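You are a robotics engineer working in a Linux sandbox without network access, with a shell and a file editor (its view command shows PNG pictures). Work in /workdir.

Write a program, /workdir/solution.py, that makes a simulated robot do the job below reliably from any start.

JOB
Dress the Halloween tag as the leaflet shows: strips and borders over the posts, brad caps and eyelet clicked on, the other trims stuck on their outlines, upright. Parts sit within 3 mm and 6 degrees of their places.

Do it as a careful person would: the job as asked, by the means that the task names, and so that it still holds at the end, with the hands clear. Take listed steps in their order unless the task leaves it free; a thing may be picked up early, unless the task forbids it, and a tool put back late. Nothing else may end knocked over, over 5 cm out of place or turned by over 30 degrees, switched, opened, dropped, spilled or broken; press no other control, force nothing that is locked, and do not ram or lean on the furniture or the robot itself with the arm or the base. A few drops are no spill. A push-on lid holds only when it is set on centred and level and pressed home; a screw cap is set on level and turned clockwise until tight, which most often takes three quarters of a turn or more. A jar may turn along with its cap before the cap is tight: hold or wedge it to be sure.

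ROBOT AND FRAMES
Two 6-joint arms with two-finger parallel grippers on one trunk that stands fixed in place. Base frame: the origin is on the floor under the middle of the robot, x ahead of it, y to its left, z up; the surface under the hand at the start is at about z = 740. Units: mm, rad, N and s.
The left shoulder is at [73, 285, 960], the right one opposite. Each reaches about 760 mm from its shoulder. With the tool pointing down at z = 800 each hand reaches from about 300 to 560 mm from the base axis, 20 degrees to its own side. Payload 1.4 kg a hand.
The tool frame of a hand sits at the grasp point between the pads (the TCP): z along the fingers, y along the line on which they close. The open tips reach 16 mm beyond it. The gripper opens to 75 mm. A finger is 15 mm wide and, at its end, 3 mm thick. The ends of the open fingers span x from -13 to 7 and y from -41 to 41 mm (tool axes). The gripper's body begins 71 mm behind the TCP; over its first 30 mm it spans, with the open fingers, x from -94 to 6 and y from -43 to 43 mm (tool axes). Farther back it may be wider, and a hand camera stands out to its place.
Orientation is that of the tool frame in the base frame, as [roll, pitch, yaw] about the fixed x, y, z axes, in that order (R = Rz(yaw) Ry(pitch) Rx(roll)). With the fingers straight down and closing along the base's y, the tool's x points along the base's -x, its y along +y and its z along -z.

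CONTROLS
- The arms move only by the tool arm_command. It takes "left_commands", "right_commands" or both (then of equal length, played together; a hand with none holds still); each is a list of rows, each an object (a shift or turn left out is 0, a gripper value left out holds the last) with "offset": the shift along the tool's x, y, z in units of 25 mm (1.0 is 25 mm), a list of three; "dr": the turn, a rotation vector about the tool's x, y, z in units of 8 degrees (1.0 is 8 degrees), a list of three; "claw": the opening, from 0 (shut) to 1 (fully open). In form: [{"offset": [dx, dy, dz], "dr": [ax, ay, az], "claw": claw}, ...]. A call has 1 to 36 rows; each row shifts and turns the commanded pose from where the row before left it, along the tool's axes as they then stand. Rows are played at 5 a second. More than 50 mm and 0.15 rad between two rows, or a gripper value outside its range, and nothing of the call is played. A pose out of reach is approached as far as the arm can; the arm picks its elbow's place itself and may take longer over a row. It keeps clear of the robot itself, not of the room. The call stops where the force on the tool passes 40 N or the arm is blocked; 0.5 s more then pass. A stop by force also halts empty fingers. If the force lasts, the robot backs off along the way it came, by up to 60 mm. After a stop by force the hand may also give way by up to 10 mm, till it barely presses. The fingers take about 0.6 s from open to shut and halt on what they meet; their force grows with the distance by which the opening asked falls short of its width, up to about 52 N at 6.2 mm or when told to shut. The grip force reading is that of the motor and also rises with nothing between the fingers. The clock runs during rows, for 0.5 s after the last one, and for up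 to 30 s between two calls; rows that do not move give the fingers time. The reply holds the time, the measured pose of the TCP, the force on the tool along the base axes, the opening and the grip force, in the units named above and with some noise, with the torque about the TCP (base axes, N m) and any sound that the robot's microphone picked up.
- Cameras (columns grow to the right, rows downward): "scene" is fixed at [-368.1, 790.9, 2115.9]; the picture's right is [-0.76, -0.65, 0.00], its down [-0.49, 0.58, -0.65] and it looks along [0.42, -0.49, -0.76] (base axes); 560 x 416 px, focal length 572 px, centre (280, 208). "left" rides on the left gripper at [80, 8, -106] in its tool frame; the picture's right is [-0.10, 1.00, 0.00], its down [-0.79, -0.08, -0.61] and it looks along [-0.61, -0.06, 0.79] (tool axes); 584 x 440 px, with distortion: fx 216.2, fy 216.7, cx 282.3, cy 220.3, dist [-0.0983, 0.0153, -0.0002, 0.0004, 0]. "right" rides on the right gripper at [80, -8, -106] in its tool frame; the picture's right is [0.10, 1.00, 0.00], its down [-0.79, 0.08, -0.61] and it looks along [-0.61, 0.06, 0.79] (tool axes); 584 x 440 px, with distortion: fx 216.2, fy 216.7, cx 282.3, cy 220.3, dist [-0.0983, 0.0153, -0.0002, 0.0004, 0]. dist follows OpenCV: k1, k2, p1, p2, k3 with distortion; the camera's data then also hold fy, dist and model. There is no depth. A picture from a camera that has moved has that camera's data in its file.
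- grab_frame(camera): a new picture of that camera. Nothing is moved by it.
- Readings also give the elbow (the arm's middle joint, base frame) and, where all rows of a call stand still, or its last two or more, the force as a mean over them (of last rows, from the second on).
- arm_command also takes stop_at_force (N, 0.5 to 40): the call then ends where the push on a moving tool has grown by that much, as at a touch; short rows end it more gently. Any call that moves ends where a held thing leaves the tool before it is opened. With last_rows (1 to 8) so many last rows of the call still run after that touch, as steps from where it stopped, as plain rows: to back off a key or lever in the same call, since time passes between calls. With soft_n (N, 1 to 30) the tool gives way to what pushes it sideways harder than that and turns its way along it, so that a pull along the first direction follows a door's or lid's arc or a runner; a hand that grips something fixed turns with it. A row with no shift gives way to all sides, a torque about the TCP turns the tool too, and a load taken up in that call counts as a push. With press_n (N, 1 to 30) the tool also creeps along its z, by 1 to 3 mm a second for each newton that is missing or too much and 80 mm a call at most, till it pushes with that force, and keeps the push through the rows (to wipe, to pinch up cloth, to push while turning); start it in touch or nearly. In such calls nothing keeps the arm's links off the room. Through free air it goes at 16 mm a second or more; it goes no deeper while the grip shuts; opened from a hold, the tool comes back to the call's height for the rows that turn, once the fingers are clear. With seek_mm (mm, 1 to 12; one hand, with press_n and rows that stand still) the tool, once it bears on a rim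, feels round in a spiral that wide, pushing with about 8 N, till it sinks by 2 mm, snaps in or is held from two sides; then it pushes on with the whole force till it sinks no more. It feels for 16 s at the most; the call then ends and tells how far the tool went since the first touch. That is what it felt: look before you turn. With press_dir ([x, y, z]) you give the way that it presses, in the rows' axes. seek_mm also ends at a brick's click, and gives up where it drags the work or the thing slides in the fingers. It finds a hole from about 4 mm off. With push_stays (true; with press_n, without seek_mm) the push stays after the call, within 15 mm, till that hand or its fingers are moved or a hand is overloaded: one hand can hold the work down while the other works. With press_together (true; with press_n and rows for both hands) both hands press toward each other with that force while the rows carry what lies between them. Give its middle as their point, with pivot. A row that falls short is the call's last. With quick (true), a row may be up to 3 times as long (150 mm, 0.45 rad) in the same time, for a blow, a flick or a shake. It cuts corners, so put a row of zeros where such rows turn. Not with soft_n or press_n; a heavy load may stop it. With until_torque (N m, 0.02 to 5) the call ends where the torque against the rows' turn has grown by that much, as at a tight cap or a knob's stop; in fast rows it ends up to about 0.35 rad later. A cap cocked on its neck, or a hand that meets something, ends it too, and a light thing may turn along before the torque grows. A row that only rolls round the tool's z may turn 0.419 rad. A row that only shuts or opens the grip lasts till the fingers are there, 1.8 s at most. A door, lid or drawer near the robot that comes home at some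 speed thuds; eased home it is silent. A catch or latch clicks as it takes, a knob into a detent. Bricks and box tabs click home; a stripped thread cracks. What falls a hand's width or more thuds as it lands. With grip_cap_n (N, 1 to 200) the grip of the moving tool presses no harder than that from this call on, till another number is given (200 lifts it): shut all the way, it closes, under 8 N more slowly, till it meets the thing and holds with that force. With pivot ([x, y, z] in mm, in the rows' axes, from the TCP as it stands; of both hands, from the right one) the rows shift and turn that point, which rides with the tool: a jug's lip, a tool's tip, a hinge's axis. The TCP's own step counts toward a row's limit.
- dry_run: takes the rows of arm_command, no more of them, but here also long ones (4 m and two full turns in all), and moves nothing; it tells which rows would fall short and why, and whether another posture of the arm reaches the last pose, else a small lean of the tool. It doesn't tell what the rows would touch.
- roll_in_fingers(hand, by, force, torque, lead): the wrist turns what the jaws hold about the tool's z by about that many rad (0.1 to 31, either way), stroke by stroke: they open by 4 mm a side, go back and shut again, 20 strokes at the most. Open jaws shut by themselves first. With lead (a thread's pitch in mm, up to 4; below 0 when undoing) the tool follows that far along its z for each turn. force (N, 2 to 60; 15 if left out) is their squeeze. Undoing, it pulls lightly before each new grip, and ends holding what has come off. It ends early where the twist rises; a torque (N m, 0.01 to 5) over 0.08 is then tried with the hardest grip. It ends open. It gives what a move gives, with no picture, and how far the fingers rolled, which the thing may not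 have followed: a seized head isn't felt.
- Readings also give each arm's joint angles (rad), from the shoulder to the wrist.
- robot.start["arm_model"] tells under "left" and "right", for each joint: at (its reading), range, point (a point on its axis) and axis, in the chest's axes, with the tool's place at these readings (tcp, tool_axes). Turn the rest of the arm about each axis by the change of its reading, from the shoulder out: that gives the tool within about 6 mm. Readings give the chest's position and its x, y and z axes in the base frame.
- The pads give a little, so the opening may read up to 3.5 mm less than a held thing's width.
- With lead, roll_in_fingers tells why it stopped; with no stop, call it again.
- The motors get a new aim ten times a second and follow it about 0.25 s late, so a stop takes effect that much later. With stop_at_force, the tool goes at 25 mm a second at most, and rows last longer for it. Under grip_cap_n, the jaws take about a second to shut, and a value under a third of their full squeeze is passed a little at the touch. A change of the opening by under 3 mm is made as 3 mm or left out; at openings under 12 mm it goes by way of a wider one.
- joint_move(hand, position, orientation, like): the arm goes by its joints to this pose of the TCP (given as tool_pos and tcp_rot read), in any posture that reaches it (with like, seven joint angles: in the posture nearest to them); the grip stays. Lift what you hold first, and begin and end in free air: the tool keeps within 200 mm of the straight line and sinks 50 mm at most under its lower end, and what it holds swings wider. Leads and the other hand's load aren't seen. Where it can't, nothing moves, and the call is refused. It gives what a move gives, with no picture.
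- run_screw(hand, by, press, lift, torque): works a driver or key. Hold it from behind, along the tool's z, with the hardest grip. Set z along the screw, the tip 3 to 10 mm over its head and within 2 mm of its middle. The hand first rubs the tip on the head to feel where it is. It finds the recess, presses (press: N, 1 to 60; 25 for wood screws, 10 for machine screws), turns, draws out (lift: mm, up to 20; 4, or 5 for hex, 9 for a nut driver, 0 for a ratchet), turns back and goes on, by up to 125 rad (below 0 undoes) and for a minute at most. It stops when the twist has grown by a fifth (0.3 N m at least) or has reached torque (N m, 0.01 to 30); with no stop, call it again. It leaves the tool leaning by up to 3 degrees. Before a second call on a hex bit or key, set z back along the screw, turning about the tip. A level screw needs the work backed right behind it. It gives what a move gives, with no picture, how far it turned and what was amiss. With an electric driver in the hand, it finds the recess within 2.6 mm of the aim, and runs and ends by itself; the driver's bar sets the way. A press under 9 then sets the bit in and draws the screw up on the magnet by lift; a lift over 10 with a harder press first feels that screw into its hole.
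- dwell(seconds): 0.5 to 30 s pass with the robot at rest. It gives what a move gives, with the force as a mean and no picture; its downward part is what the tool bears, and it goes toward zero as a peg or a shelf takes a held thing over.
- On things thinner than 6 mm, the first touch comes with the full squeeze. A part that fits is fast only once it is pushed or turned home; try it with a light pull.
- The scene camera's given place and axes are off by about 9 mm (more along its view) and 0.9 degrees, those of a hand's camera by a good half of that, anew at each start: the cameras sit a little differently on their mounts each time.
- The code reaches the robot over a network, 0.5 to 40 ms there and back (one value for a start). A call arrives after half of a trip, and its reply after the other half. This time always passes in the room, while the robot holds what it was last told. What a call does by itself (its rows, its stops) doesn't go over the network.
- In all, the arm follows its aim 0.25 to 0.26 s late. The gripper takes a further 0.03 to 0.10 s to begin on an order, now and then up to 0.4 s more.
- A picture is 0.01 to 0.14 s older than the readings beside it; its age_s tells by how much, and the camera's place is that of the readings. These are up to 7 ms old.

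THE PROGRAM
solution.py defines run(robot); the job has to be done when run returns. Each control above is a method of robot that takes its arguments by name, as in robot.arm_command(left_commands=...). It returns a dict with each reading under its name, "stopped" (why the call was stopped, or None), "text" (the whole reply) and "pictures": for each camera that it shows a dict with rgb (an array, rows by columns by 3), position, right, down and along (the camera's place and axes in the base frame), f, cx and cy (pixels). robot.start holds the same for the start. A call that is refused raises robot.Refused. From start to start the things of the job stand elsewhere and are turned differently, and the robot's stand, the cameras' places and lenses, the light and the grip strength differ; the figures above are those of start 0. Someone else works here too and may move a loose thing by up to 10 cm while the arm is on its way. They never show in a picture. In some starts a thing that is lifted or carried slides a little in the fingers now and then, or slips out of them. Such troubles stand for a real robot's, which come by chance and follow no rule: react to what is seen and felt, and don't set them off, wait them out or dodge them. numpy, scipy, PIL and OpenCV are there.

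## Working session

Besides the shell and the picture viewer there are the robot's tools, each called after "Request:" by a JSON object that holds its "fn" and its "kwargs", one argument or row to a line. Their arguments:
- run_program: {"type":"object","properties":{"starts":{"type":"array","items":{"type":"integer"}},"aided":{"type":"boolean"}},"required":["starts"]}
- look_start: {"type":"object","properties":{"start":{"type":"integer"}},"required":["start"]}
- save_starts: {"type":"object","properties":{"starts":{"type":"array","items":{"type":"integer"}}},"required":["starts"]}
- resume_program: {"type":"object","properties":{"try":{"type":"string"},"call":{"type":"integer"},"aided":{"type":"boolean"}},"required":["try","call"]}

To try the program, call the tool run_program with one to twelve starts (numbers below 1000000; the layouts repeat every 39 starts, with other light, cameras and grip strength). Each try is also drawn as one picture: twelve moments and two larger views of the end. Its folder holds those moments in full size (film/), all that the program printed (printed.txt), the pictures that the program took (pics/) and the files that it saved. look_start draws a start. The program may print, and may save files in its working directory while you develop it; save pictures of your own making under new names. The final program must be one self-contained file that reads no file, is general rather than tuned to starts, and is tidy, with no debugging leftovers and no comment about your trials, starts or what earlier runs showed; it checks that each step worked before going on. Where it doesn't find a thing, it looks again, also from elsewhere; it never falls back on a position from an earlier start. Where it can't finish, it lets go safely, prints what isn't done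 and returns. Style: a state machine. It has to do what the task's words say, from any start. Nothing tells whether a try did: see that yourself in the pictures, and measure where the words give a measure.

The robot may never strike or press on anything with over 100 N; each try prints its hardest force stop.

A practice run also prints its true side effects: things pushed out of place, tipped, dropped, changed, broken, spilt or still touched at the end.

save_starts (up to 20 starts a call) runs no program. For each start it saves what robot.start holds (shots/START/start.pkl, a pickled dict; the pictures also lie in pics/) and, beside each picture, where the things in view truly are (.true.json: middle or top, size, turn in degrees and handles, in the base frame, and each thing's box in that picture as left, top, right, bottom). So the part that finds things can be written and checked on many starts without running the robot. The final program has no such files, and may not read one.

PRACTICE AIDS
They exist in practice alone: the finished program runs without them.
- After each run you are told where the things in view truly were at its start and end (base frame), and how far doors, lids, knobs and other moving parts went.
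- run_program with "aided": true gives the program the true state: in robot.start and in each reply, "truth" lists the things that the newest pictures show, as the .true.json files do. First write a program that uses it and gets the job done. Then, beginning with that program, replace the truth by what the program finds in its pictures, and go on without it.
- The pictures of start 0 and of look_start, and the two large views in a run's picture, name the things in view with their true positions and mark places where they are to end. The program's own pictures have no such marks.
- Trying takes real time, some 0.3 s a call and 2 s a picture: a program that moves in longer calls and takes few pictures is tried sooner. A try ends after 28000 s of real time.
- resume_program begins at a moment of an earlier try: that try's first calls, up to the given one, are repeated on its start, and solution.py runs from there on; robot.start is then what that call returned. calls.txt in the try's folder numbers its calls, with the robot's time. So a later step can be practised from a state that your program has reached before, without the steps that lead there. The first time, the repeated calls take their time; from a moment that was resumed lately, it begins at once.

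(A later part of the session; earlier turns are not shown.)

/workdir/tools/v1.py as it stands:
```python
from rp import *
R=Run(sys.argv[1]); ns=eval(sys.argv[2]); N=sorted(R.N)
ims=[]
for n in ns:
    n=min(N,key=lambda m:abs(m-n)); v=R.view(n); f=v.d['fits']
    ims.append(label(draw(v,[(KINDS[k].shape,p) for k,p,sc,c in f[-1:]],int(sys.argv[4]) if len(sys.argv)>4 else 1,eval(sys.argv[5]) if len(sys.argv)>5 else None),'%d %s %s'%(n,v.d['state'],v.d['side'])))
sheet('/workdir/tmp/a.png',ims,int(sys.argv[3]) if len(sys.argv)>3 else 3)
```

```bash
cd /workdir && sed -n 135,200p runs/031_start2/trace.txt | grep -v "look\|fit" | cut -c1-170
```

```text
[171 t208 r311 c11] APPROACH pumpkin border left at [ 99.1 239.   15.9] -90/0/4 gap 43 cost 4.9 to POSTS [-100.    0.    3.]
     confirm True pumpkin border [ 99.3 230.9   2.8] lean 1 yaw -0 TRUE-est [ 0.7 -0.9 -0.3] yaw -90 tilt 0
[175 t219 r322 c11] GRIP 
     steer 0: [1.5 1.4] -> [1.5 1.4]
     steer 2: [2.4 2.6] -> [0.8 0.1]
     steer 2: [2.9 0.2] -> [0.9 0.5]
     hold True [-7.2 -0.4 12. ] anchors [ 95.7 280.7  20.5  95.4 180.7  19.8] gap 28.6 TRUE-est [ 0.4 -0.6 -0.6] yaw -90 tilt 1
[186 t232 r340 c11] CARRY 
     hold True [-7.4 -0.5 12.1] anchors [-103.5   51.4   26.  -103.5  -48.6   25.8] gap 28.6 TRUE-est [-0.5 -0.4  0.6] yaw -90 tilt 1
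[189 t237 r350 c11] SEAT goal [-100.     0.     4.7] -90/0/4 open 36
     steer 4: [2.4 0.6] -> [1.3 0.8]
     hold True [-7.3 -0.5 12. ] anchors [-102.9   49.4   12.2 -103.   -50.6   12.7] gap 28.6 TRUE-est [-0.1 -0.4  0.1] yaw -90 tilt 2
     steer 5: [3.1 1.1] -> [0.6 0.9]
     hold True [-7.2 -0.6 12. ] anchors [-102.2   49.1   10.8 -102.6  -50.9   11.2] gap 28.6 TRUE-est [ 0.4 -0.1  0.5] yaw -90 tilt 2
     hold True [-7.1 -0.5 11.8] anchors [-102.2   49.4   11.2 -102.5  -50.6   11.4] gap 28.6 TRUE-est [ 0.4 -0.4  0.2] yaw -90 tilt 2
     steer 1: [1.1 1.3] -> [0.9 0.3]
     hold True [-7.  -0.6 11.7] anchors [-101.7   49.4   13.3 -102.1  -50.6   13.2] gap 28.6 TRUE-est [-0.1 -0.4  0.3] yaw -90 tilt 2
     steer 6: [2.2 0.1] -> [1.1 0.5]
     hold True [-6.9 -0.6 11.6] anchors [-102.5   49.2   11.3 -102.8  -50.8   11.3] gap 28.6 TRUE-est [-0.3 -0.2  0.2] yaw -90 tilt 2
     hold True [-6.9 -0.5 11.5] anchors [-102.6   49.3   11.5 -102.8  -50.7   11.3] gap 28.6 TRUE-est [-0.3 -0.3  0.1] yaw -90 tilt 2
     steer 0: [0.5 1. ] -> [0.5 1. ]
     hold True [-6.9 -0.6 11.5] anchors [-101.1   46.9   12.7 -101.5  -53.1   12.7] gap 28.6 TRUE-est [ 0.3 -0.9 -0.2] yaw -90 tilt 2
     steer 5: [2.2 0.6] -> [0.2 0.3]
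     hold True [-6.8 -0.5 11.5] anchors [-102.1   48.    11.5 -102.   -52.    11.3] gap 28.6 TRUE-est [ 0.1 -1.   0.1] yaw -90 tilt 2
     hold True [-6.7 -0.6 11.4] anchors [-102.2   48.2   11.8 -102.3  -51.8   11.6] gap 28.6 TRUE-est [ 0.3 -1.2 -0.2] yaw -90 tilt 2
     steer 4: [1.5 1.6] -> [1.5 1.6]
     hold True [-6.8 -0.6 11.4] anchors [-103.3   49.4   12.  -103.3  -50.6   11.5] gap 28.6 TRUE-est [ 0.3 -1.4 -0.3] yaw -90 tilt 2
     steer 6: [4.  1.8] -> [2.1 1.5]
     hold True [-6.7 -0.6 11.3] anchors [-103.2   49.6   11.7 -103.2  -50.4   11.5] gap 28.6 TRUE-est [ 0.2 -0.6 -0.1] yaw -90 tilt 2
     hold True [-6.7 -0.5 11.2] anchors [-103.3   49.6   11.9 -103.1  -50.4   11.5] gap 28.6 TRUE-est [ 0.2 -0.6 -0.2] yaw -90 tilt 2
     steer 4: [4.  2.1] -> [1.4 1.4]
     hold True [-6.6 -0.5 11.1] anchors [-101.7   48.3   12.5 -102.3  -51.7   12.1] gap 28.6 TRUE-est [-0.  -1.3 -0.8] yaw -90 tilt 3
     steer 3: [4.  1.2] -> [0.7 0.5]
```

```bash
cd /workdir/tools && python v1.py 031_start3 "[336,341,344,350,415,427]" 3; grep -n "look #\(336\|341\|344\|350\|415\|427\)" ../runs/031_start3/trace.txt | cut -c1-150
```

```text
276:   look #336 l tag=None tool [-109.4 -349.3   34.7] -60/39/0
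281:   look #341 r tag=None tool [ -41.  -395.9   30.6] -15/22/0
286:   look #344 r tag=None tool [-106.3 -387.1   47. ] -10/20/0
292:   look #350 r tag=None tool [-192.2 -377.4   59.7] -10/-10/0
352:   look #415 r tag=None tool [-200.9 -306.1   29.7] 0/28/0
366:   look #427 r tag=None tool [-117.7 -345.9   30.2] -60/28/0
```

View /workdir/tmp/a.png

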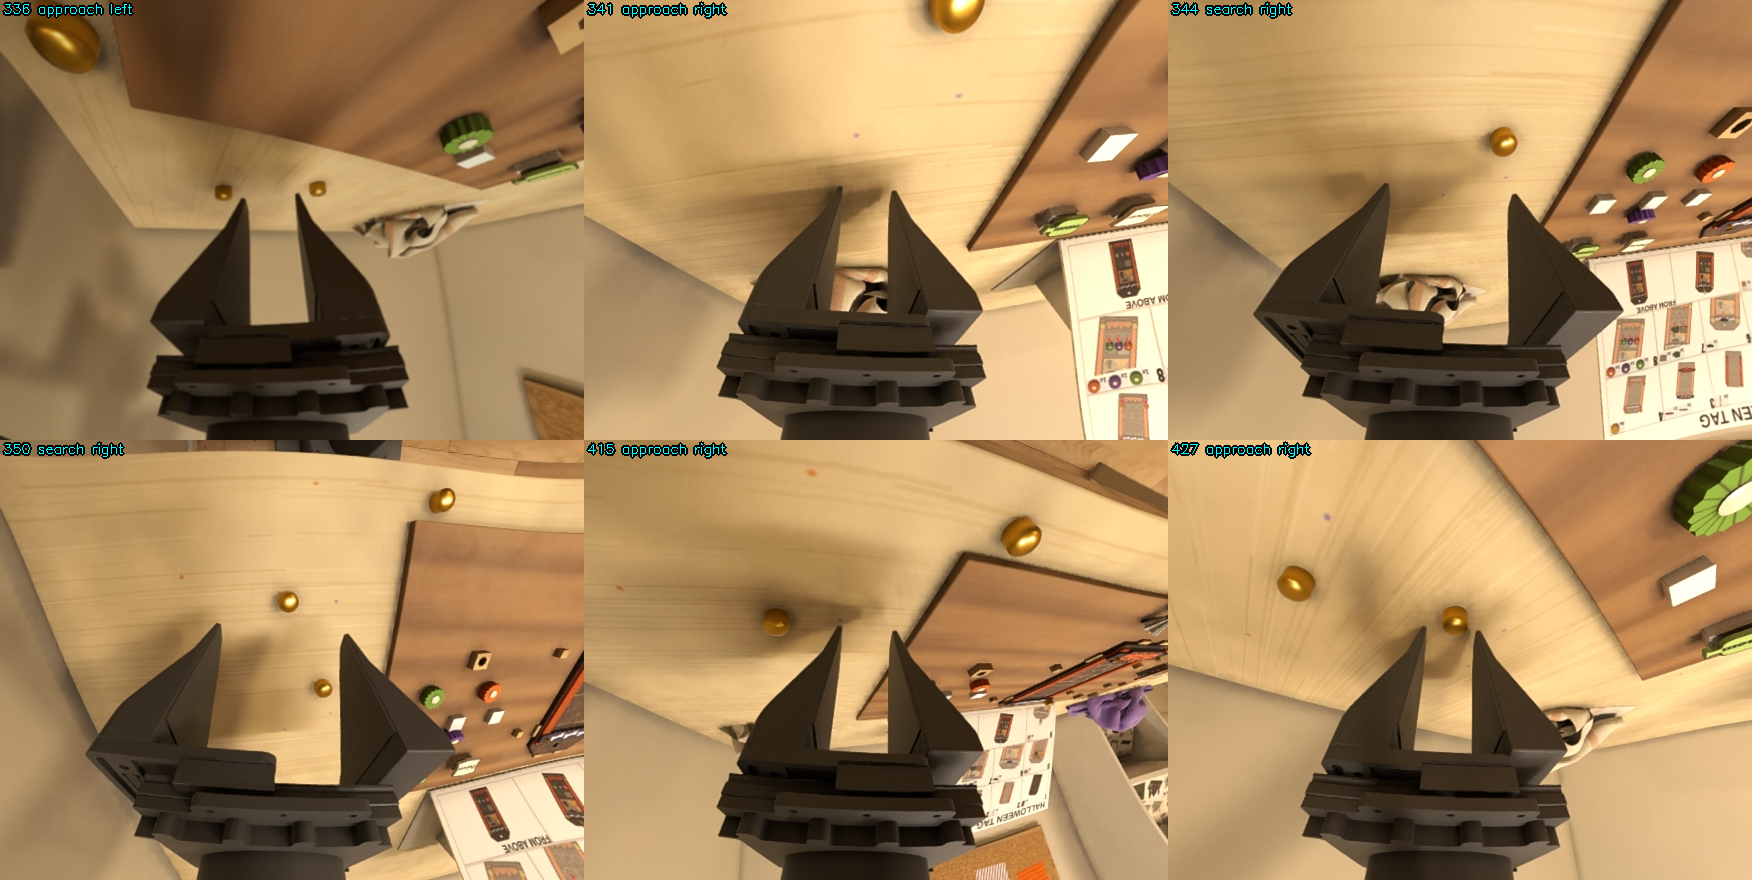

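```bash
cd /workdir && grep -n "look #[0-9]* r" runs/031_start3/trace.txt | cut -c1-130 | head -40; sed -n 1,30p runs/031_start3/trace.txt | grep -v "look #[0-9]* r" | cut -c1-200
```

```text
8:   look #25 r tag=None tool [-124.8 -181.2  164.1] 25/10/0
9:   look #28 r tag=0.40/141 d[-138.9  -28.    12.6] tool [-227.  -256.6  158.1] 47/8/-9
10:   look #31 r tag=None tool [-233.7 -226.1  126.9] 10/-5/0
11:   look #34 r tag=None tool [-102.1 -171.1   79.2] 85/5/0
12:   look #37 r tag=None tool [-83.4 -96.1  76.7] 60/20/0
13:   look #40 r tag=None tool [-101.1  -98.5   75.7] 0/15/0
14:   look #43 r tag=None tool [-226.3 -198.1  110.4] 35/-10/-15
17:   look #46 r tag=None tool [-145.5 -277.1   47.8] 4/5/0
20:   look #49 r tag=None tool [-190.5 -250.1   60.5] 9/-10/0
23:   look #52 r tag=None tool [ -79.5 -252.    46.3] 6/20/0
26:   look #55 r tag=None tool [-190.5 -377.9   60.6] -10/-10/0
29:   look #58 r tag=None tool [ -78.2 -376.8   49. ] -8/20/0
38:   look #71 r tag=None tool [  17.1 -258.2   47. ] 5/35/0
41:   look #74 r tag=None tool [  14.7 -376.7   48. ] -7/35/0
281:   look #341 r tag=None tool [ -41.  -395.9   30.6] -15/22/0
286:   look #344 r tag=None tool [-106.3 -387.1   47. ] -10/20/0
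289:   look #347 r tag=None tool [ -79.2 -374.    49. ] -8/20/0
292:   look #350 r tag=None tool [-192.2 -377.4   59.7] -10/-10/0
300:   look #360 r tag=None tool [ -41.  -394.2   33.1] -15/22/0
305:   look #363 r tag=None tool [-104.5 -420.8   47.9] 20/20/0
313:   look #373 r tag=None tool [-137.9 -314.5   60.1] -66/-10/0
321:   look #383 r tag=None tool [-172.3 -347.4   49.4] -6/5/0
329:   look #393 r tag=None tool [-158.7 -341.6   50.4] -5/5/0
337:   look #403 r tag=None tool [ -40.3 -395.9   32.2] -15/22/0
343:   look #406 r tag=None tool [ -69.6 -332.7   47.2] -70/19/0
346:   look #409 r tag=None tool [ -69.4 -341.4   47.1] -38/20/0
349:   look #412 r tag=None tool [-168.3 -342.7   59.4] -71/-10/0
352:   look #415 r tag=None tool [-200.9 -306.1   29.7] 0/28/0
357:   look #418 r tag=None tool [-239.1 -310.4   59.6] -1/-10/0
360:   look #421 r tag=None tool [-191.7 -249.9   60.4] 9/-10/0
363:   look #424 r tag=None tool [-192.9 -376.8   59.9] -11/-10/0
366:   look #427 r tag=None tool [-117.7 -345.9   30.2] -60/28/0
371:   look #430 r tag=None tool [-174.5 -345.8   50. ] -6/5/0
374:   look #433 r tag=None tool [-192.6 -376.    59.5] -11/-10/0
377:   look #436 r tag=None tool [ -80.2 -373.8   49.5] -8/20/0
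380:   look #439 r tag=None tool [-190.  -250.5   59.7] 9/-10/0
383:   look #442 r tag=None tool [-114.4 -336.8   30.5] -75/28/0
388:   look #446 r tag=None tool [-137.2 -376.5   60.2] 55/-10/0
391:   look #449 r tag=None tool [-175.8 -414.4   58.7] 50/-10/0
394:   look #452 r tag=None tool [-164.4 -277.7   58.2] 69/-10/0
[0 t0 r0 c0] WAKE 
   look #5 l tag=0.80/301 d[ -74.2 -104.5   -1.5] tool [-201.4   15.3  165.1] -30/10/1
   look #8 l tag=0.86/377 d[-7.1  6.1  0.5] tool [-78.  155.8 139.4] -10/-5/-1
   look #11 l tag=0.77/279 d[-1.3  0.   0. ] tool [-100.4  169.4   79.4] -85/5/0
   look #14 l tag=0.89/596 d[-0.1  3.8 -2.5] tool [-2.6 33.9 52.6] -60/19/0
   look #17 l tag=0.90/580 d[-0.1 -0.4 -0.3] tool [-20.6  29.6  53.8] 0/15/0
   look #20 l tag=0.91/541 d[-0.2 -0.4 -0.4] tool [-53.1  15.6  62.5] -35/-9/15
[43 t56 r76 c3] CHOOSE eye(-190,-118,91) ora(-19,-199,0)
[43 t56 r76 c3] SEARCH 
[46 t59 r81 c4] CHOOSE ora(-19,-199,0) bra(-215,-158,0) bra(-181,-382,89) gre(-71,-228,9)
[46 t59 r81 c4] SEARCH 
[49 t61 r85 c4] CHOOSE ora(-19,-199,0) bra(-215,-158,0) bra(-181,-382,89) gre(-71,-228,9) eye(-221,-36,91)
[49 t61 r85 c4] SEARCH 
[52 t64 r90 c5] CHOOSE bra(-215,-158,0) bra(-181,-382,89) gre(-65,-232,8) eye(-221,-36,91) eye(-90,-359,100) ora(-52,-151,10)
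[52 t64 r90 c5] SEARCH 
[55 t68 r95 c5] CHOOSE bra(-215,-158,0) gre(-65,-232,8) eye(-221,-36,91) eye(-90,-359,100) ora(-52,-151,10) bra(-203,-370,0) bra(-114,-341,0) ora(-94,-158,0) gre(-96,-227,0)
[55 t68 r95 c5] SEARCH 
[58 t71 r99 c6] CHOOSE bra(-215,-158,0) gre(-65,-232,8) eye(-221,-36,91) ora(-52,-151,10) bra(-203,-370,0) bra(-108,-350,0) ora(-94,-158,0) pur(-24,-203,14) gre(-88,-243,8)
```

```bash
cd /workdir && sed -n '/APPROACH cat/,$p' runs/031_start0/trace.txt | grep -v "   fit" | cut -c1-170 | head -120
```

```text
[303 t372 r643 c13] APPROACH cat picture left at [-40.  230.   19.3] -90/0/0 gap 68 cost 5.4 to GLUE [33.  0.  0.]
   look #308 l tag=None tool [-39.3 231.8  40.3] -90/0/0
     confirm True cat picture [-39.2 231.3   2.9] lean 0 yaw 0 TRUE-est [-0.8 -1.3  0.6] yaw -90 tilt 0
[308 t382 r657 c14] GRIP 
     steer 1: [2.3 1.6] -> [1.2 0.8]
     steer 3: [1.8 2.2] -> [0.4 0.5]
   look #315 l tag=None tool [-38.7 232.   18.8] -90/0/0
     steer 0: [1.3 0.5] -> [1.3 0.5]
   look #319 l tag=None tool [-40.3 232.5  39.3] -90/0/0
     hold True [-1.3  0.  15.8] anchors [ -7.7 231.3  23.6 -40.3 263.9  23.5] gap 53.5 TRUE-est [-0.7 -0.2  0. ] yaw -90 tilt 0
[319 t395 r677 c14] CARRY 
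   look #322 l tag=0.87/256 d[-0.1 -0.1  0. ] tool [34.6  3.6 37.1] -90/0/0
     hold True [-1.3 -0.  15.8] anchors [67.2  2.2 21.4 34.6 34.9 21.2] gap 53.5 TRUE-est [-0.6 -0.3  0.2] yaw -90 tilt 0
[322 t402 r687 c14] LAY goal [33.  0.  0.] -90/0/0 open 57
     steer 0: [0.9 0.5] -> [0.9 0.5]
   look #324 l tag=0.88/237 d[0.  0.3 0.1] tool [34.   3.6 18.4] -90/0/0
     hold True [-1.4 -0.  15.8] anchors [66.6  2.3  2.7 34.  34.9  2.4] gap 53.5 TRUE-est [ 0.  -0.3 -0. ] yaw -90 tilt 0
     steer 6: [2.5 0.5] -> [0.6 1.7]
   look #332 l tag=0.89/243 d[-0.1 -0.2  0.1] tool [33.3  2.8 15.7] -90/0/0
     hold True [-1.4 -0.  15.8] anchors [65.7  1.2  0.  33.  33.9  0.1] gap 53.5 TRUE-est [-0.  -0.2  0.5] yaw -90 tilt 0
[333 t413 r712 c14] RELEASE 
[337 t418 r807 c14] CHECK 
   look #338 l tag=0.88/259 d[-1.4 -1.1 -0.7] tool [31.8  4.  39.2] -90/-1/-1
     fault cat picture 0.43 TRUE-est [-0.2 -0.5 -0.6] yaw -90 tilt 0
[338 t418 r813 c14] CHOOSE 
[338 t418 r813 c14] APPROACH bat left at [-124.   230.    20.6] -90/8/0 gap 26 cost 3.1 to GLUE [ 48.7 -10.    5. ]
   look #341 l tag=0.81/47 d[ 0.  -0.1 -0.3] tool [-123.1  232.2   40.9] -90/8/0
     confirm True bat [-123.4  230.6    3. ] lean 0 yaw -1 TRUE-est [-0.6 -0.6  0.5] yaw -90 tilt 0
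[341 t426 r957 c15] GRIP 
     steer 4: [2.1 2.1] -> [0.8 0.3]
     steer 4: [1.4 2.3] -> [1.4 0.7]
   look #352 l tag=None tool [-123.1  232.5   19.8] -90/8/-1
     steer 1: [2.  0.9] -> [0.7 0.4]
   look #357 l tag=0.81/48 d[-0.2  0.3 -0.1] tool [-122.9  232.3   41. ] -91/8/0
     hold True [ 2.3 -0.1 17. ] anchors [-110.8  232.    23.8 -122.9  244.4   23.6] gap 11.4 TRUE-est [-0.9 -1.2 -0.4] yaw -91 tilt 1
[357 t443 r1353 c15] CARRY 
   look #360 l tag=0.89/286 d[-0.5  0.1  0.1] tool [48.1 -9.1 43. ] -90/7/-1
     hold True [ 2.3 -0.2 17.1] anchors [60.  -8.9 25.7 47.7  3.3 25.7] gap 11.4 TRUE-est [ 0.3 -1.1 -0.3] yaw -90 tilt 1
[360 t450 r1510 c15] LAY goal [ 48.7 -10.    5. ] -90/7/0 open 19
     steer 0: [0.6 0.4] -> [0.6 0.4]
   look #362 l tag=0.88/286 d[-0.3 -0.1  0.1] tool [49.5 -9.8 24. ] -90/7/0
     hold True [ 2.3 -0.1 17.1] anchors [61.6 -9.6  6.8 49.3  2.6  6.7] gap 11.4 TRUE-est [-0.3 -0.4 -0.3] yaw -90 tilt 1
     steer 1: [0.7 0.5] -> [0.6 0.9]
   look #365 l tag=0.88/285 d[0.  0.1 0.2] tool [49.3 -9.4 22.3] -90/7/0
     hold True [ 2.3 -0.1 17.1] anchors [61.3 -9.1  5.2 49.1  3.1  5.2] gap 11.4 TRUE-est [-0.1 -0.9 -0.7] yaw -90 tilt 1
[366 t458 r1623 c16] RELEASE 
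[370 t463 r1630 c16] CHECK 
   look #371 l tag=0.88/301 d[-1.8 -0.7 -1.3] tool [45.8 -5.6 46.3] -90/6/-1
     fault bat 0.38 TRUE-est [-0.2 -0.5 -0.5] yaw -90 tilt 0
[371 t463 r1632 c16] CHOOSE 
[371 t463 r1632 c16] APPROACH poison label right at [  95.  -190.    19.9] 90/0/0 gap 44 cost 3.3 to GLUE [-20.   20.5   0. ]
   look #376 r tag=None tool [  94.  -191.6   40.7] 90/0/0
     confirm True poison label [  95.7 -190.     3. ] lean 0 yaw 0 TRUE-est [-0.7 -0.   0.5] yaw -90 tilt 0
[376 t476 r1645 c16] GRIP 
     steer 1: [4.4 1.6] -> [1.7 1.5]
     steer 4: [1.9 0.1] -> [2.9 2.8]
   look #384 r tag=None tool [  94.4 -190.7   17.3] 90/0/0
     steer 4: [1.6 2.6] -> [1.9 2.9]
   look #392 r tag=None tool [  94.  -190.6   38.1] 90/0/0
     hold True [ 0.2  0.1 14.5] anchors [ 109.6 -190.8   23.3   93.9 -175.2   23.2] gap 29.4 TRUE-est [-0.  -0.3 -0.1] yaw -90 tilt 1
[392 t493 r1667 c17] CARRY 
!! Setback in carry: the poison label sits badly in the fingers
[392 t493 r1667 c17] RECOVER 
   look #394 r tag=None tool [  93.5 -191.    44. ] 90/0/0
     hold True [-0.1  0.2 15. ] anchors [ 109.  -190.8   28.6   93.3 -175.3   28.6] gap 29.4 TRUE-est [-0.5 -0.2  0.5] yaw -90 tilt 1
[394 t494 r1670 c17] CARRY 
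   look #397 r tag=None tool [  95.1 -189.5   39. ] 90/1/-2
     hold True [-0.2  0.2 15. ] anchors [ 111.1 -189.    24.1   95.4 -173.4   24.1] gap 29.4 TRUE-est [-0.4  1.   0.5] yaw -90 tilt 1
[397 t497 r1674 c17] LAY goal [  95.  -190.     3.3] 90/1/-2 open 37
[399 t500 r1678 c17] RELEASE 
   look #404 r tag=None tool [  85.3 -194.    43.1] 90/1/-1
[404 t506 r1689 c17] CHOOSE ora(-7,-181,0) eye(-123,-296,92) pur(-38,-298,0) gre(5,-269,0)
[404 t506 r1689 c17] APPROACH poison label right at [  95.  -190.    20.2] 90/0/0 gap 44 cost 3.7 to GLUE [-20.   20.5   0. ]
   look #407 r tag=None tool [  93.1 -190.1   41.9] 90/0/0
     confirm True poison label [  92.  -189.9    3.3] lean 0 yaw -1 TRUE-est [-1.   0.9 -0.8] yaw -91 tilt 0
[407 t508 r1693 c18] GRIP 
     steer 4: [2.3 2.1] -> [2.9 3.1]
     steer 4: [3.  0.2] -> [3.9 2.9]
   look #418 r tag=None tool [  89.6 -190.7   17.7] 89/0/0
     steer 4: [2.7 2.5] -> [3.1 3.3]
   look #426 r tag=None tool [  89.3 -190.7   36.8] 89/0/0
     hold True [-0.1  0.1 14.2] anchors [ 104.9 -191.2   22.3   89.7 -175.    22.2] gap 29.4 TRUE-est [-0.3  1.6 -1.1] yaw -92 tilt 1
[426 t529 r1718 c18] CARRY 
!! Setback in carry: the poison label sits badly in the fingers
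[426 t529 r1718 c18] RECOVER 
   look #428 r tag=None tool [  88.5 -190.6   42.5] 89/0/0
     hold True [-0.7  0.2 15.1] anchors [ 104.  -190.5   27.2   88.9 -174.4   27.1] gap 29.4 TRUE-est [-0.5 -0.1  0.1] yaw -92 tilt 1
[428 t530 r1722 c18] CARRY 
   look #431 r tag=0.86/247 d[-0.1  0.5  0.3] tool [  18.3 -101.3   34.3] 45/1/-1
     hold True [-0.8  0.2 15.1] anchors [  30.1 -111.7   19.1   30.2  -89.6   19.3] gap 29.4 TRUE-est [-0.1 -0.4  0.3] yaw -135 tilt 0
[431 t535 r1729 c18] LAY goal [  20.  -100.    -4.7] 45/1/-2 open 37
[433 t538 r1735 c18] RELEASE 
   look #438 r tag=0.86/267 d[-0.6  0.5 -0.6] tool [  15.8 -105.    41.6] 45/1/-2
[438 t544 r1746 c18] CHOOSE ora(-6,-180,0) eye(-123,-296,92) pur(-38,-298,0) gre(5,-269,0)
[438 t544 r1746 c18] APPROACH poison label right at [  20.  -100.    12.2] 45/0/0 gap 44 cost 3.5 to GLUE [-20.   20.5   0. ]
   look #441 r tag=0.84/246 d[-0.1  0.8  0.5] tool [ 19.1 -98.4  35.1] 45/0/0
     confirm True poison label [  19.3 -101.2   -4.7] lean 0 yaw -45 TRUE-est [-0.3  0.2 -0.8] yaw -135 tilt 0
[441 t547 r1751 c19] GRIP 
     steer 0: [2.  0.1] -> [2.  0.1]
     steer 4: [1.4 0.3] -> [2.  1.9]
   look #448 r tag=0.86/211 d[-0.4  0.5 -0.3] tool [  18.6 -101.9   10.7] 44/0/0
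     steer 4: [1.  1.5] -> [2.9 2.2]
   look #456 r tag=0.87/250 d[ 0.1  0.2 -0.3] tool [  18.4 -102.    31.1] 45/0/0
     hold True [-1.1  0.  15.1] anchors [  30.1 -112.4   16.    30.2  -90.3   15.8] gap 29.4 TRUE-est [-0.2 -0.7 -0.6] yaw -135 tilt 1
[456 t564 r1772 c19] CARRY 
   look #459 r tag=0.87/255 d[-0.5 -0.4  0.6] tool [-19.9  18.3  37.7] 90/1/-1
     hold True [-1.   0.1 15.1] anchors [ -4.2  19.6  22.7 -19.8  35.3  22.6] gap 29.4 TRUE-est [-0.2 -0.7 -0.1] yaw -90 tilt 1
[459 t569 r1779 c19] LAY goal [-20.   20.5   0. ] 90/2/0 open 37
     steer 0: [0.8 0.7] -> [0.8 0.7]
   look #461 r tag=0.84/231 d[-0.5  0.5 -0. ] tool [-19.9  19.2  18.3] 90/2/-1
     hold True [-1.1  0.1 15.1] anchors [ -4.2  20.8   3.3 -19.8  36.4   3.3] gap 29.4 TRUE-est [-0.2 -0.7  0.3] yaw -90 tilt 1
     steer 6: [0.3 1.1] -> [2.2 1.9]
   look #469 r tag=0.87/216 d[-0.2 -0.1 -0.1] tool [-21.   18.   15.2] 90/1/0
     hold True [-1.2  0.1 15.1] anchors [ -5.6  19.3   0.  -21.2  35.    0.1] gap 29.4 TRUE-est [ 0.2 -0.3 -0.6] yaw -90 tilt 1
     steer 4: [1.8 1.2] -> [1.4 1.9]
   look #475 r tag=0.83/220 d[-0.5 -0.1 -0.4] tool [-20.2  18.1  15.3] 90/1/0
     hold True [-1.2  0.  15.1] anchors [ -4.5  19.6   0.3 -20.2  35.3   0.3] gap 29.4 TRUE-est [ 0.2 -0.6  0.3] yaw -90 tilt 1
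     steer 6: [0.9 2. ] -> [1.2 1.8]
   look #483 r tag=0.88/217 d[-0.  -0.3  0.1] tool [-20.4  18.   15. ] 90/1/-1
     hold True [-1.2  0.  15.1] anchors [ -4.7  19.2   0.1 -20.3  34.8   0.1] gap 29.4 TRUE-est [-0.7 -0.1  0.4] yaw -90 tilt 0
```

```bash
cd /workdir && wc -l src/*.py && cat src/a_geometry.py src/b_kit.py
```

```text
   169 src/a_geometry.py
   215 src/b_kit.py
   315 src/c_vision.py
   289 src/d_arm.py
   121 src/e_room.py
   195 src/f_bench.py
   312 src/g_plan.py
   406 src/h_job.py
  2022 total
"""Dress the Halloween tag with two arms and their hand cameras.

All work is done in the tag's frame: the origin is the middle of its top face, x points
to the eyelet end, z up.  The tag's print tells each hand where it truly is; the kit's
parts are known by their shapes and prints and are looked for in the pictures.
Lengths are in mm, angles in rad unless a name says degrees, poses are 4 x 4 matrices.
"""
import contextlib
import enum
import functools
import itertools
import math
from dataclasses import dataclass, field, replace

import cv2
import numpy as np
from scipy.linalg import block_diag
from scipy.spatial import ConvexHull
from scipy.spatial.transform import Rotation

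cv2.setNumThreads(1)

# ---------------------------------------------------------------- geometry

EX, EY, EZ = np.eye(3)
DEG = math.pi / 180
NO_POINTS = np.zeros((0, 3))


def first(items):
    return items[0]


def rot(vector):
    return cv2.Rodrigues(np.asarray(vector, float))[0]


def rotvec(matrix):
    return Rotation.from_matrix(matrix[:3, :3]).as_rotvec()


def frame(position=(0, 0, 0), rotation=None):
    pose = np.eye(4)
    pose[:3, 3] = position
    if rotation is not None:
        pose[:3, :3] = rotation
    return pose


def flat(x, y, z, yaw=0.0):
    return frame((x, y, z), rot(EZ * yaw))


def inv(pose):
    return frame(-pose[:3, 3] @ pose[:3, :3], pose[:3, :3].T)


def carry(pose, points):
    return np.asarray(points, float) @ pose[:3, :3].T + pose[:3, 3]


def shifted(pose, by):
    return frame(by) @ pose


def about(point, vector):
    """The turn by a rotation vector about a point."""
    turn = rot(vector)
    return frame(point - turn @ point, turn)


def twist(six):
    return frame(six[:3], rot(six[3:]))


def untwist(pose):
    return np.r_[pose[:3, 3], rotvec(pose)]


def blend(a, b, share):
    turn = rot(rotvec(b[:3, :3] @ a[:3, :3].T) * share)
    return frame(a[:3, 3] + (b[:3, 3] - a[:3, 3]) * share, turn @ a[:3, :3])


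def unit(vector):
    vector = np.asarray(vector, float)
    return vector / (np.linalg.norm(vector, axis=-1, keepdims=True) + 1e-12)


def norm(vector):
    return float(np.linalg.norm(vector))


def angle_between(a, b):
    return math.acos(np.clip(unit(a) @ unit(b), -1, 1))


def yaw_of(pose):
    return math.atan2(pose[1, 0], pose[0, 0])


def spread(mm, degrees):
    """Covariance of a pose from the scatter of its place and its turn, one value or three each."""
    return np.diag(np.r_[np.ones(3) * mm, np.ones(3) * degrees * DEG] ** 2)


def ring(radius, count=24, centre=(0, 0)):
    angle = np.arange(count) * 2 * math.pi / count
    return np.c_[np.cos(angle), np.sin(angle)] * radius + centre


def box(x0, x1, y0, y1):
    return np.array([[x0, y0], [x1, y0], [x1, y1], [x0, y1]], float)


def mirrored(*numbers):
    """A closed outline from its half with y >= 0."""
    half = pairs(*numbers)
    return np.r_[half, [p * (1, -1) for p in half[::-1] if p[1] != 0]]


def union(*outlines):
    """The outline of several that overlap."""
    canvas = np.zeros((1400, 1400), np.uint8)
    for outline in outlines:
        cv2.fillPoly(canvas, [np.round(np.asarray(outline) * 10 + 700).astype(np.int32)], 1)
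    contour = max(cv2.findContours(canvas, cv2.RETR_EXTERNAL, cv2.CHAIN_APPROX_NONE)[0], key=len)
    return (cv2.approxPolyDP(contour, 1.5, True)[:, 0] - 700) / 10


def pairs(*numbers):
    return np.reshape(numbers, (-1, 2)).astype(float)


def at_height(outline, z):
    return np.c_[outline, np.full(len(outline), float(z))]


def prism(outline, z0, z1):
    return np.r_[at_height(outline, z0), at_height(outline, z1)]


def lathe(*profile):
    return np.concatenate([at_height(ring(radius, 32), z) for radius, z in profile])


class Solid:
    """A convex body."""

    def __init__(self, corners, tint=None):
        hull = ConvexHull(corners)
        self.corners = np.asarray(corners, float)[hull.vertices]
        self.planes = np.unique(hull.equations.round(5), axis=0)
        self.tint = tint
        self.centre = (self.corners.min(0) + self.corners.max(0)) / 2
        self.radius = np.linalg.norm(self.corners - self.centre, axis=1).max()

    def depth(self, points):
        """Distance outside the body (a lower bound near edges); negative inside."""
        return (points @ self.planes[:, :3].T + self.planes[:, 3]).max(-1)

    def hides(self, eye, points, margin=0.0):
        """Which of the points lie behind this body, grown by the margin, seen from the eye."""
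        start = self.planes[:, :3] @ eye + self.planes[:, 3] - margin
        slope = (points - eye) @ self.planes[:, :3].T
        cross = -start / np.where(abs(slope) < 1e-9, 1e-9, slope)
        enter = np.where(slope < 0, cross, 0).max(1)
        leave = np.where(slope >= 0, cross, 1).min(1)
        return (enter < leave) & (enter < 1)


# ---------------------------------------------------------------- the kit

TABLE_Z, BOARD_Z, STAND_Z = -13.0, -5.0, 3.0        # heights in the tag's frame
BOARD, TABLE_FRONT = box(-180, 150, -330, 330), -228.0

# Tints: the change of log colour (r, g, b) from outside a patch to inside it.
LIGHT, DARK = np.array([1, 1, 1]) / 3, np.array([-1, -1, -1]) / 3
GOLD, ORANGE, RED = np.array([0, 0.6, -0.6]), np.array([0.7, -0.3, -0.4]), np.array([1.0, 0, 0])
PURPLE, GREEN = np.array([0, -0.8, 0.8]), np.array([-1.0, 1.0, 0])
CREAM, GREY = np.array([0, 0.5, 0.5]), np.array([-0.5, -0.9, 1.4])
# Hues: log r/g and log g/b, less those of the board.
GOLD_HUE, ORANGE_HUE, PURPLE_HUE, GREEN_HUE = HUES = (0.04, 0.8), (0.35, 0.38), (0.1, -0.75), (-0.47, 0.42)
NO_PROBES = np.zeros((0, 14))


def probe_rows(points, along, outward, tint, width=0.0, room=99.0):
    """Probes: place, direction along and out of the edge, tint, width (lines only), free room beside it."""
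    return np.c_[points, along, outward, np.tile(np.r_[tint, width, room], (len(points), 1))]


def edge(outline, z, tint, pitch=2.0, **kind):
    """Probes round a closed outline at height z."""
    outline = np.asarray(outline, np.float32)
    if cv2.contourArea(outline, oriented=True) < 0:
        outline = outline[::-1]
    outline = at_height(np.r_[outline, outline[:1]], z)
    sides = np.diff(outline, axis=0)
    run = np.r_[0, np.cumsum(np.linalg.norm(sides, axis=1))]
    count = max(6, round(run[-1] / pitch))
    marks = (np.arange(count) + 0.5) / count * run[-1]
    points = np.stack([np.interp(marks, run, outline[:, k]) for k in range(3)], 1)
    along = unit(sides)[np.searchsorted(run, marks) - 1]
    return probe_rows(points, along, np.cross(along, EZ), tint, **kind)


def dots(centres, size, room):
    points = at_height(centres, 0)
    return np.concatenate([probe_rows(points, np.tile(a, (len(points), 1)), np.tile(b, (len(points), 1)),
                                      LIGHT, size, room) for a, b in ((EX, EY), (EY, EX))])


class Shape:
    """What a thing looks like.

    marks, beneath: edges on its top and on its underside; rim: the top edge of a wall that reaches
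    down to the foot; solids: convex bodies that are known by their outline.
    """

    def __init__(self, marks=(), rim=(), beneath=(), solids=(), contrast=0.15, facing_up=True, foot=0.0):
        self.marks, self.rim, self.beneath = (np.concatenate([NO_PROBES, *rows]) for rows in (marks, rim, beneath))
        self.solids, self.contrast, self.facing_up, self.foot = solids, contrast, facing_up, foot


@dataclass(eq=False)
class Kind:
    """A sort of part.  Its own frame lies at the middle of its underside, x toward the tag's top."""
    name: str
    shape: Shape
    outline: np.ndarray
    height: float
    grips: list = field(default_factory=list)       # x, y, heading of the closing line (degrees), width
    hue: tuple = None                               # its strongest colour
    bodies: list = None                             # the room that it takes, as convex bodies
    wall: tuple = None                              # the heights between which the pads can hold it
    tips: float = 2.0                               # how far the fingertips stay above its underside
    squeeze: float = 15.0                           # N
    anchors: np.ndarray = None                      # the points that must meet their place: holes, stem or corners

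    def __post_init__(self):
        self.bodies = self.bodies or [Solid(prism(self.outline, 0, self.height))]
        self.corners = np.concatenate([body.corners for body in self.bodies])
        self.radius = float(np.linalg.norm(self.outline, axis=1).max())
        self.round = not self.grips
        self.middle = EZ * self.height / 2
        self.wall = self.wall or (0, self.height)
        if self.anchors is None:
            self.anchors = np.zeros((1, 3)) if self.round else at_height(ring(self.radius * 0.7, 4), 0)

    def filling(self):
        """Points all through the part."""
        axes = [np.arange(low, high, 2.0) for low, high in zip(self.corners.min(0), self.corners.max(0))]
        grid = np.stack(np.meshgrid(*axes), -1).reshape(-1, 3)
        return np.concatenate([self.corners, *(grid[body.depth(grid) < 0.01] for body in self.bodies)])


TAG_OUTLINE = mirrored(120, 36, 96, 60, -120, 60)
POSTS, POST_HEIGHT, EYELET_HOLE = pairs(76, 50, 76, -50, -100, 50, -100, -50), 11.5, (104, 0)
STARS = np.array([(11 * i, 11 * j + 5.5 * (i % 2)) for i in range(-10, 11) for j in range(-5, 6 - i % 2)])
STARS = STARS[STARS[:, 0] + abs(STARS[:, 1]) < 150]
PLAQUE = mirrored(14.1, 0, 11.9, 17.5, 0, 15.0, -11.9, 17.5, -14.1, 0)
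BOTTLE = mirrored(17.4, 6, 15.7, 10.2, 11.5, 11.8, -3.5, 11.8, -7.6, 10.2, -9.3, 6, -9.8, 3, -15.5, 3, -16.2, 5,
                  -17.6, 5)[:, ::-1]
TAG_LINES = [box(7, 59, -37.1, 37.1), PLAQUE + (-20, 20.5), BOTTLE + (-20, -20.5),
             *(ring(11.1, 32, (-59, y)) for y in (28, 0, -28))]
TAG = Shape([*(edge(line, 0, LIGHT, 4, width=1.0, room=12) for line in TAG_LINES), dots(STARS, 3.0, 4.5)],
            [edge(TAG_OUTLINE, 0, DARK, 6)], contrast=0.07, foot=BOARD_Z)
TAG_BODY = Shape([edge(TAG_OUTLINE, 0, DARK, 6)], contrast=0.12)


def holes(*centres):
    return [edge(ring(2.85, 16, centre), 3, DARK, 1.5, room=4) for centre in centres]


def strip_kind():
    outline = box(-102, 102, -7, 7)
    ends = edge(outline, 3, ORANGE, 1.5)
    shape = Shape(holes((88, 0), (-88, 0)), [edge(outline, 3, ORANGE, 4), ends[abs(ends[:, 0]) > 101]], contrast=0.1)
    return Kind("strip", shape, outline, 3, [(x, 0, 90, 14) for x in (0, -25, 25)], ORANGE_HUE, tips=-0.7,
                anchors=np.array([88 * EX, -88 * EX]))


def bone_kind():
    bone = union(pairs(-4.3, 7.6, 0.1, 8.8, 4.3, -7.6, -0.1, -8.8),
                 *(ring(2.9, 24, np.multiply(centre, side)) for centre in ((-0.5, 8.7), (-3.7, 7.8)) for side in (1, -1)))
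    outline = union(box(-7.5, 7.5, -60, 60), *(ring(5, 24, (x, y * 8.9)) for x in (-5, 5) for y in range(-4, 5)))
    shape = Shape([*(edge(bone + (0, y), 3, LIGHT, room=4) for y in (27, 0, -27)), *holes((0, 50), (0, -50))],
                  [edge(outline, 3, -RED, 2.5)])
    return Kind("bone border", shape, outline, 3, [(0, y, 0, 20) for y in (0, 18, -18, 31, -31)], PURPLE_HUE, tips=-1.0,
                anchors=np.array([50 * EY, -50 * EY]))


def pumpkin_kind():
    wide = mirrored(4.2, 0, 3.6, 5.8, 0.3, 9.3, -4, 10.6, -8, 9.7, -11.2, 6.6, -12.3, 0)
    tall = mirrored(7.4, 0, 7.1, 4, 4, 7, -2, 8.4, -7, 7.6, -11, 4.7, -12.3, 0)
    outline = np.r_[pairs(15.3, -29, 13.7, 15, 10.5, 36), mirrored(6.6, 38, 6.6, 60, -9.2, 60, -9.2, 40, -14.3, 40)]
    rim = edge(outline, 3, -RED, 2.5)
    bodies = np.concatenate([edge(body + (0, y), 3, RED, room=5)
                             for body, y in ((wide, 28.6), (tall, 9.5), (wide, -9.4), (tall, -28.7))])
    clear = (abs(bodies[:, 7]) < 0.8) | (abs(bodies[:, 1]) > 35)
    eyes = [edge(ring(1, 12) * (2.6, 1.5) + (-0.1, y), 3, -RED, room=3) for y in (12.5, 6.4, -25.6, -31.6)]
    shape = Shape([bodies[clear], *eyes, *holes((0, 50), (0, -50))], [rim[abs(rim[:, 1]) > 41]])
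    return Kind("pumpkin border", shape, outline, 3, [(0, y, 0, 29) for y in (9, -29)], ORANGE_HUE, tips=-1.0,
                anchors=np.array([50 * EY, -50 * EY]))


def cat_kind():
    cat = pairs(7.8, -13.2, 5.2, -16.3, 5.3, -20, 7.8, -23.3, 0, -23.8, -3.4, -22, -7, -25, -12, -26.2, -17.7, -25.3,
                -18, -27.3, -21.1, -27.3, -21.1, -11.2, -17.7, -11.2, -17.4, -12.7, -12, -11.8, -7, -13, -3.5, -15.4, 0, -12.8)
    moon = pairs(21, 22.3, 21, 26.5, 18, 30.6, 13, 32.2, 8, 30.7, 5, 26.5, 4.7, 23, 5.8, 20, 8.3, 17.4, 7.8, 22, 10, 25.3,
                 14, 26.7, 18, 25.6)
    outline = box(-27, 27, -38, 38)
    shape = Shape([edge(cat, 5, DARK, 1.5), edge(moon, 5, LIGHT, 3, room=4), edge(box(-24.6, 24.6, -35.4, 35.4), 5, -ORANGE, 4)],
                  [edge(outline, 5, ORANGE, 4)], contrast=0.1)
    return Kind("cat picture", shape, outline, 5, [(0, y, 0, 54) for y in (0, 14, -14, 26, -26)], ORANGE_HUE, tips=1.5)


def bat_kind():
    outline = mirrored(6, 2.7, 3.3, 3, 3.3, 6, 5.5, 9, -0.5, 17.5, -1, 12.7, -4.5, 10.2, -3.3, 7.3, -5.7, 4.2, -6.1, 0)
    shape = Shape(rim=[edge(outline, 7, DARK, 1.2)], contrast=0.25, foot=2.5)
    return Kind("bat", shape, outline, 7, [(0, 0, 0, 12), (0, 0, 90, 35)])


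def label_kind(name, face, tint, grips, hue=None):
    outline = face * (np.ptp(face, axis=0) + 1.8) / np.ptp(face, axis=0)
    return Kind(name, Shape([edge(face, 7, tint, 1.5)], contrast=0.25), outline, 7, grips, hue)


def rosette_kind(name, tint, hue):
    shape = Shape([edge(ring(4.55), 12, CREAM, 1.2, room=6)], solids=[Solid(lathe((11.6, 3), (11.6, 10.5)), tint)])
    return Kind(name, shape, ring(11.6), 13, hue=hue, wall=(3, 11), tips=3.5,
                bodies=[Solid(lathe((8.5, 0), (11.6, 3), (11.6, 10.5), (4.5, 13)))])


def cap_kind():
    body = Solid(lathe((7.8, 0), (7.8, 7.5), (6.3, 10.1), (3.5, 11.5), (0.1, 12)), GOLD)
    shape = Shape(beneath=[edge(ring(2.9), 0, DARK, 1.2, room=4)], solids=[body])
    return Kind("brad cap", shape, ring(8), 12, hue=GOLD_HUE, bodies=[body], wall=(0, 9), tips=2.5, squeeze=30)


def eyelet_kind():
    solids = [Solid(lathe((8.8, 0), (8.8, 8)), GOLD), Solid(lathe((3.3, -4.5), (4.3, -3.3), (4.3, 0)), GOLD),
              Solid(lathe((2.6, 8.5), (9.3, 25)), GREY)]
    bodies = [*solids[:2], Solid(lathe((2.6, 8.5), (8.4, 25)))]
    return Kind("eyelet", Shape(solids=solids), ring(9), 8, hue=GOLD_HUE, bodies=bodies, tips=0.8, squeeze=25,
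                anchors=np.array([-4.5 * EZ]))


STRIP, BONES, PUMPKINS, CAT, BAT = strip_kind(), bone_kind(), pumpkin_kind(), cat_kind(), bat_kind()
POISON = label_kind("poison label", PLAQUE, LIGHT, [(0, 0, 0, 30), (0, 0, 90, 32)])
VENOM = label_kind("venom label", BOTTLE, np.array([0, 1.0, 0]), [(0, 4, 0, 25), (0, 0, 90, 37)], GREEN_HUE)
ROSETTES = [rosette_kind("orange rosette", ORANGE, ORANGE_HUE), rosette_kind("purple rosette", PURPLE, PURPLE_HUE),
            rosette_kind("green rosette", GREEN, GREEN_HUE)]
CAP, EYELET = cap_kind(), eyelet_kind()

# The hand, in the tool's frame, with y counted from a finger's inner face.
TIP, TIP_HALF_WIDTH = 14.8, 7.0
FINGER_EDGE = np.array([(6.5, 22.9, -50.0), (6.6, 15.6, -32.5), (6.4, 7.5, -13.0), (6.4, 5.1, 0.3), (6.5, 2.6, 14.0),
                        (5.3, 0.4, 14.9), (-4.4, 0.0, 14.1), (-17.1, 0.1, 0.4), (-30.1, 1.0, -14.2), (-43.4, 1.9, -28.8)])
FINGER_CUTS = np.array([(TIP, -7, 7, 0, 3), (8, -12, 7, 0, 4), (0, -18, 7, 0, 5.3), (-13, -32, 7, 0.5, 8),
                        (-32, -60, 7, 1, 16), (-43, -92, 8, 2, 21), (-66, -92, 11, 3, 24)])     # z, x range, y range
FINGER_SOLIDS = [[Solid(np.concatenate([at_height(box(*cut[1:]) * (1, side), cut[0]) for cut in cuts]))
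                  for cuts in (FINGER_CUTS[:4], FINGER_CUTS[3:])] for side in (1, -1)]
HAND_BODY = Solid(prism(box(-94, 11, -45, 45), -190, -64))
CAMERA_BODY = Solid(prism(box(66, 102, -24, 24), -138, -97))


def finger_shape(gap):
    """The outlines that the two fingers show to their own camera."""
    groups = []
    for side in (1, -1):
        corners = (FINGER_EDGE + EY * gap / 2) * (1, side, 1)
        for a, b in zip(corners, corners[1:]):
            count = 2 + int(norm(b - a) / 3.5)
            points = a + (b - a) * (np.arange(count)[:, None] + 0.5) / count
            along = np.tile(unit(b - a), (count, 1))
            groups.append(probe_rows(points, along, -side * unit(np.cross(along, points - (80, 0, -106))), DARK))
    return Shape(groups, contrast=0.25, facing_up=False)


def hand_blockers(tool, gap):
    return [(HAND_BODY, tool)] + [(solid, tool @ frame(EY * side * gap / 2))
                                  for side, solids in zip((1, -1), FINGER_SOLIDS) for solid in solids]
```

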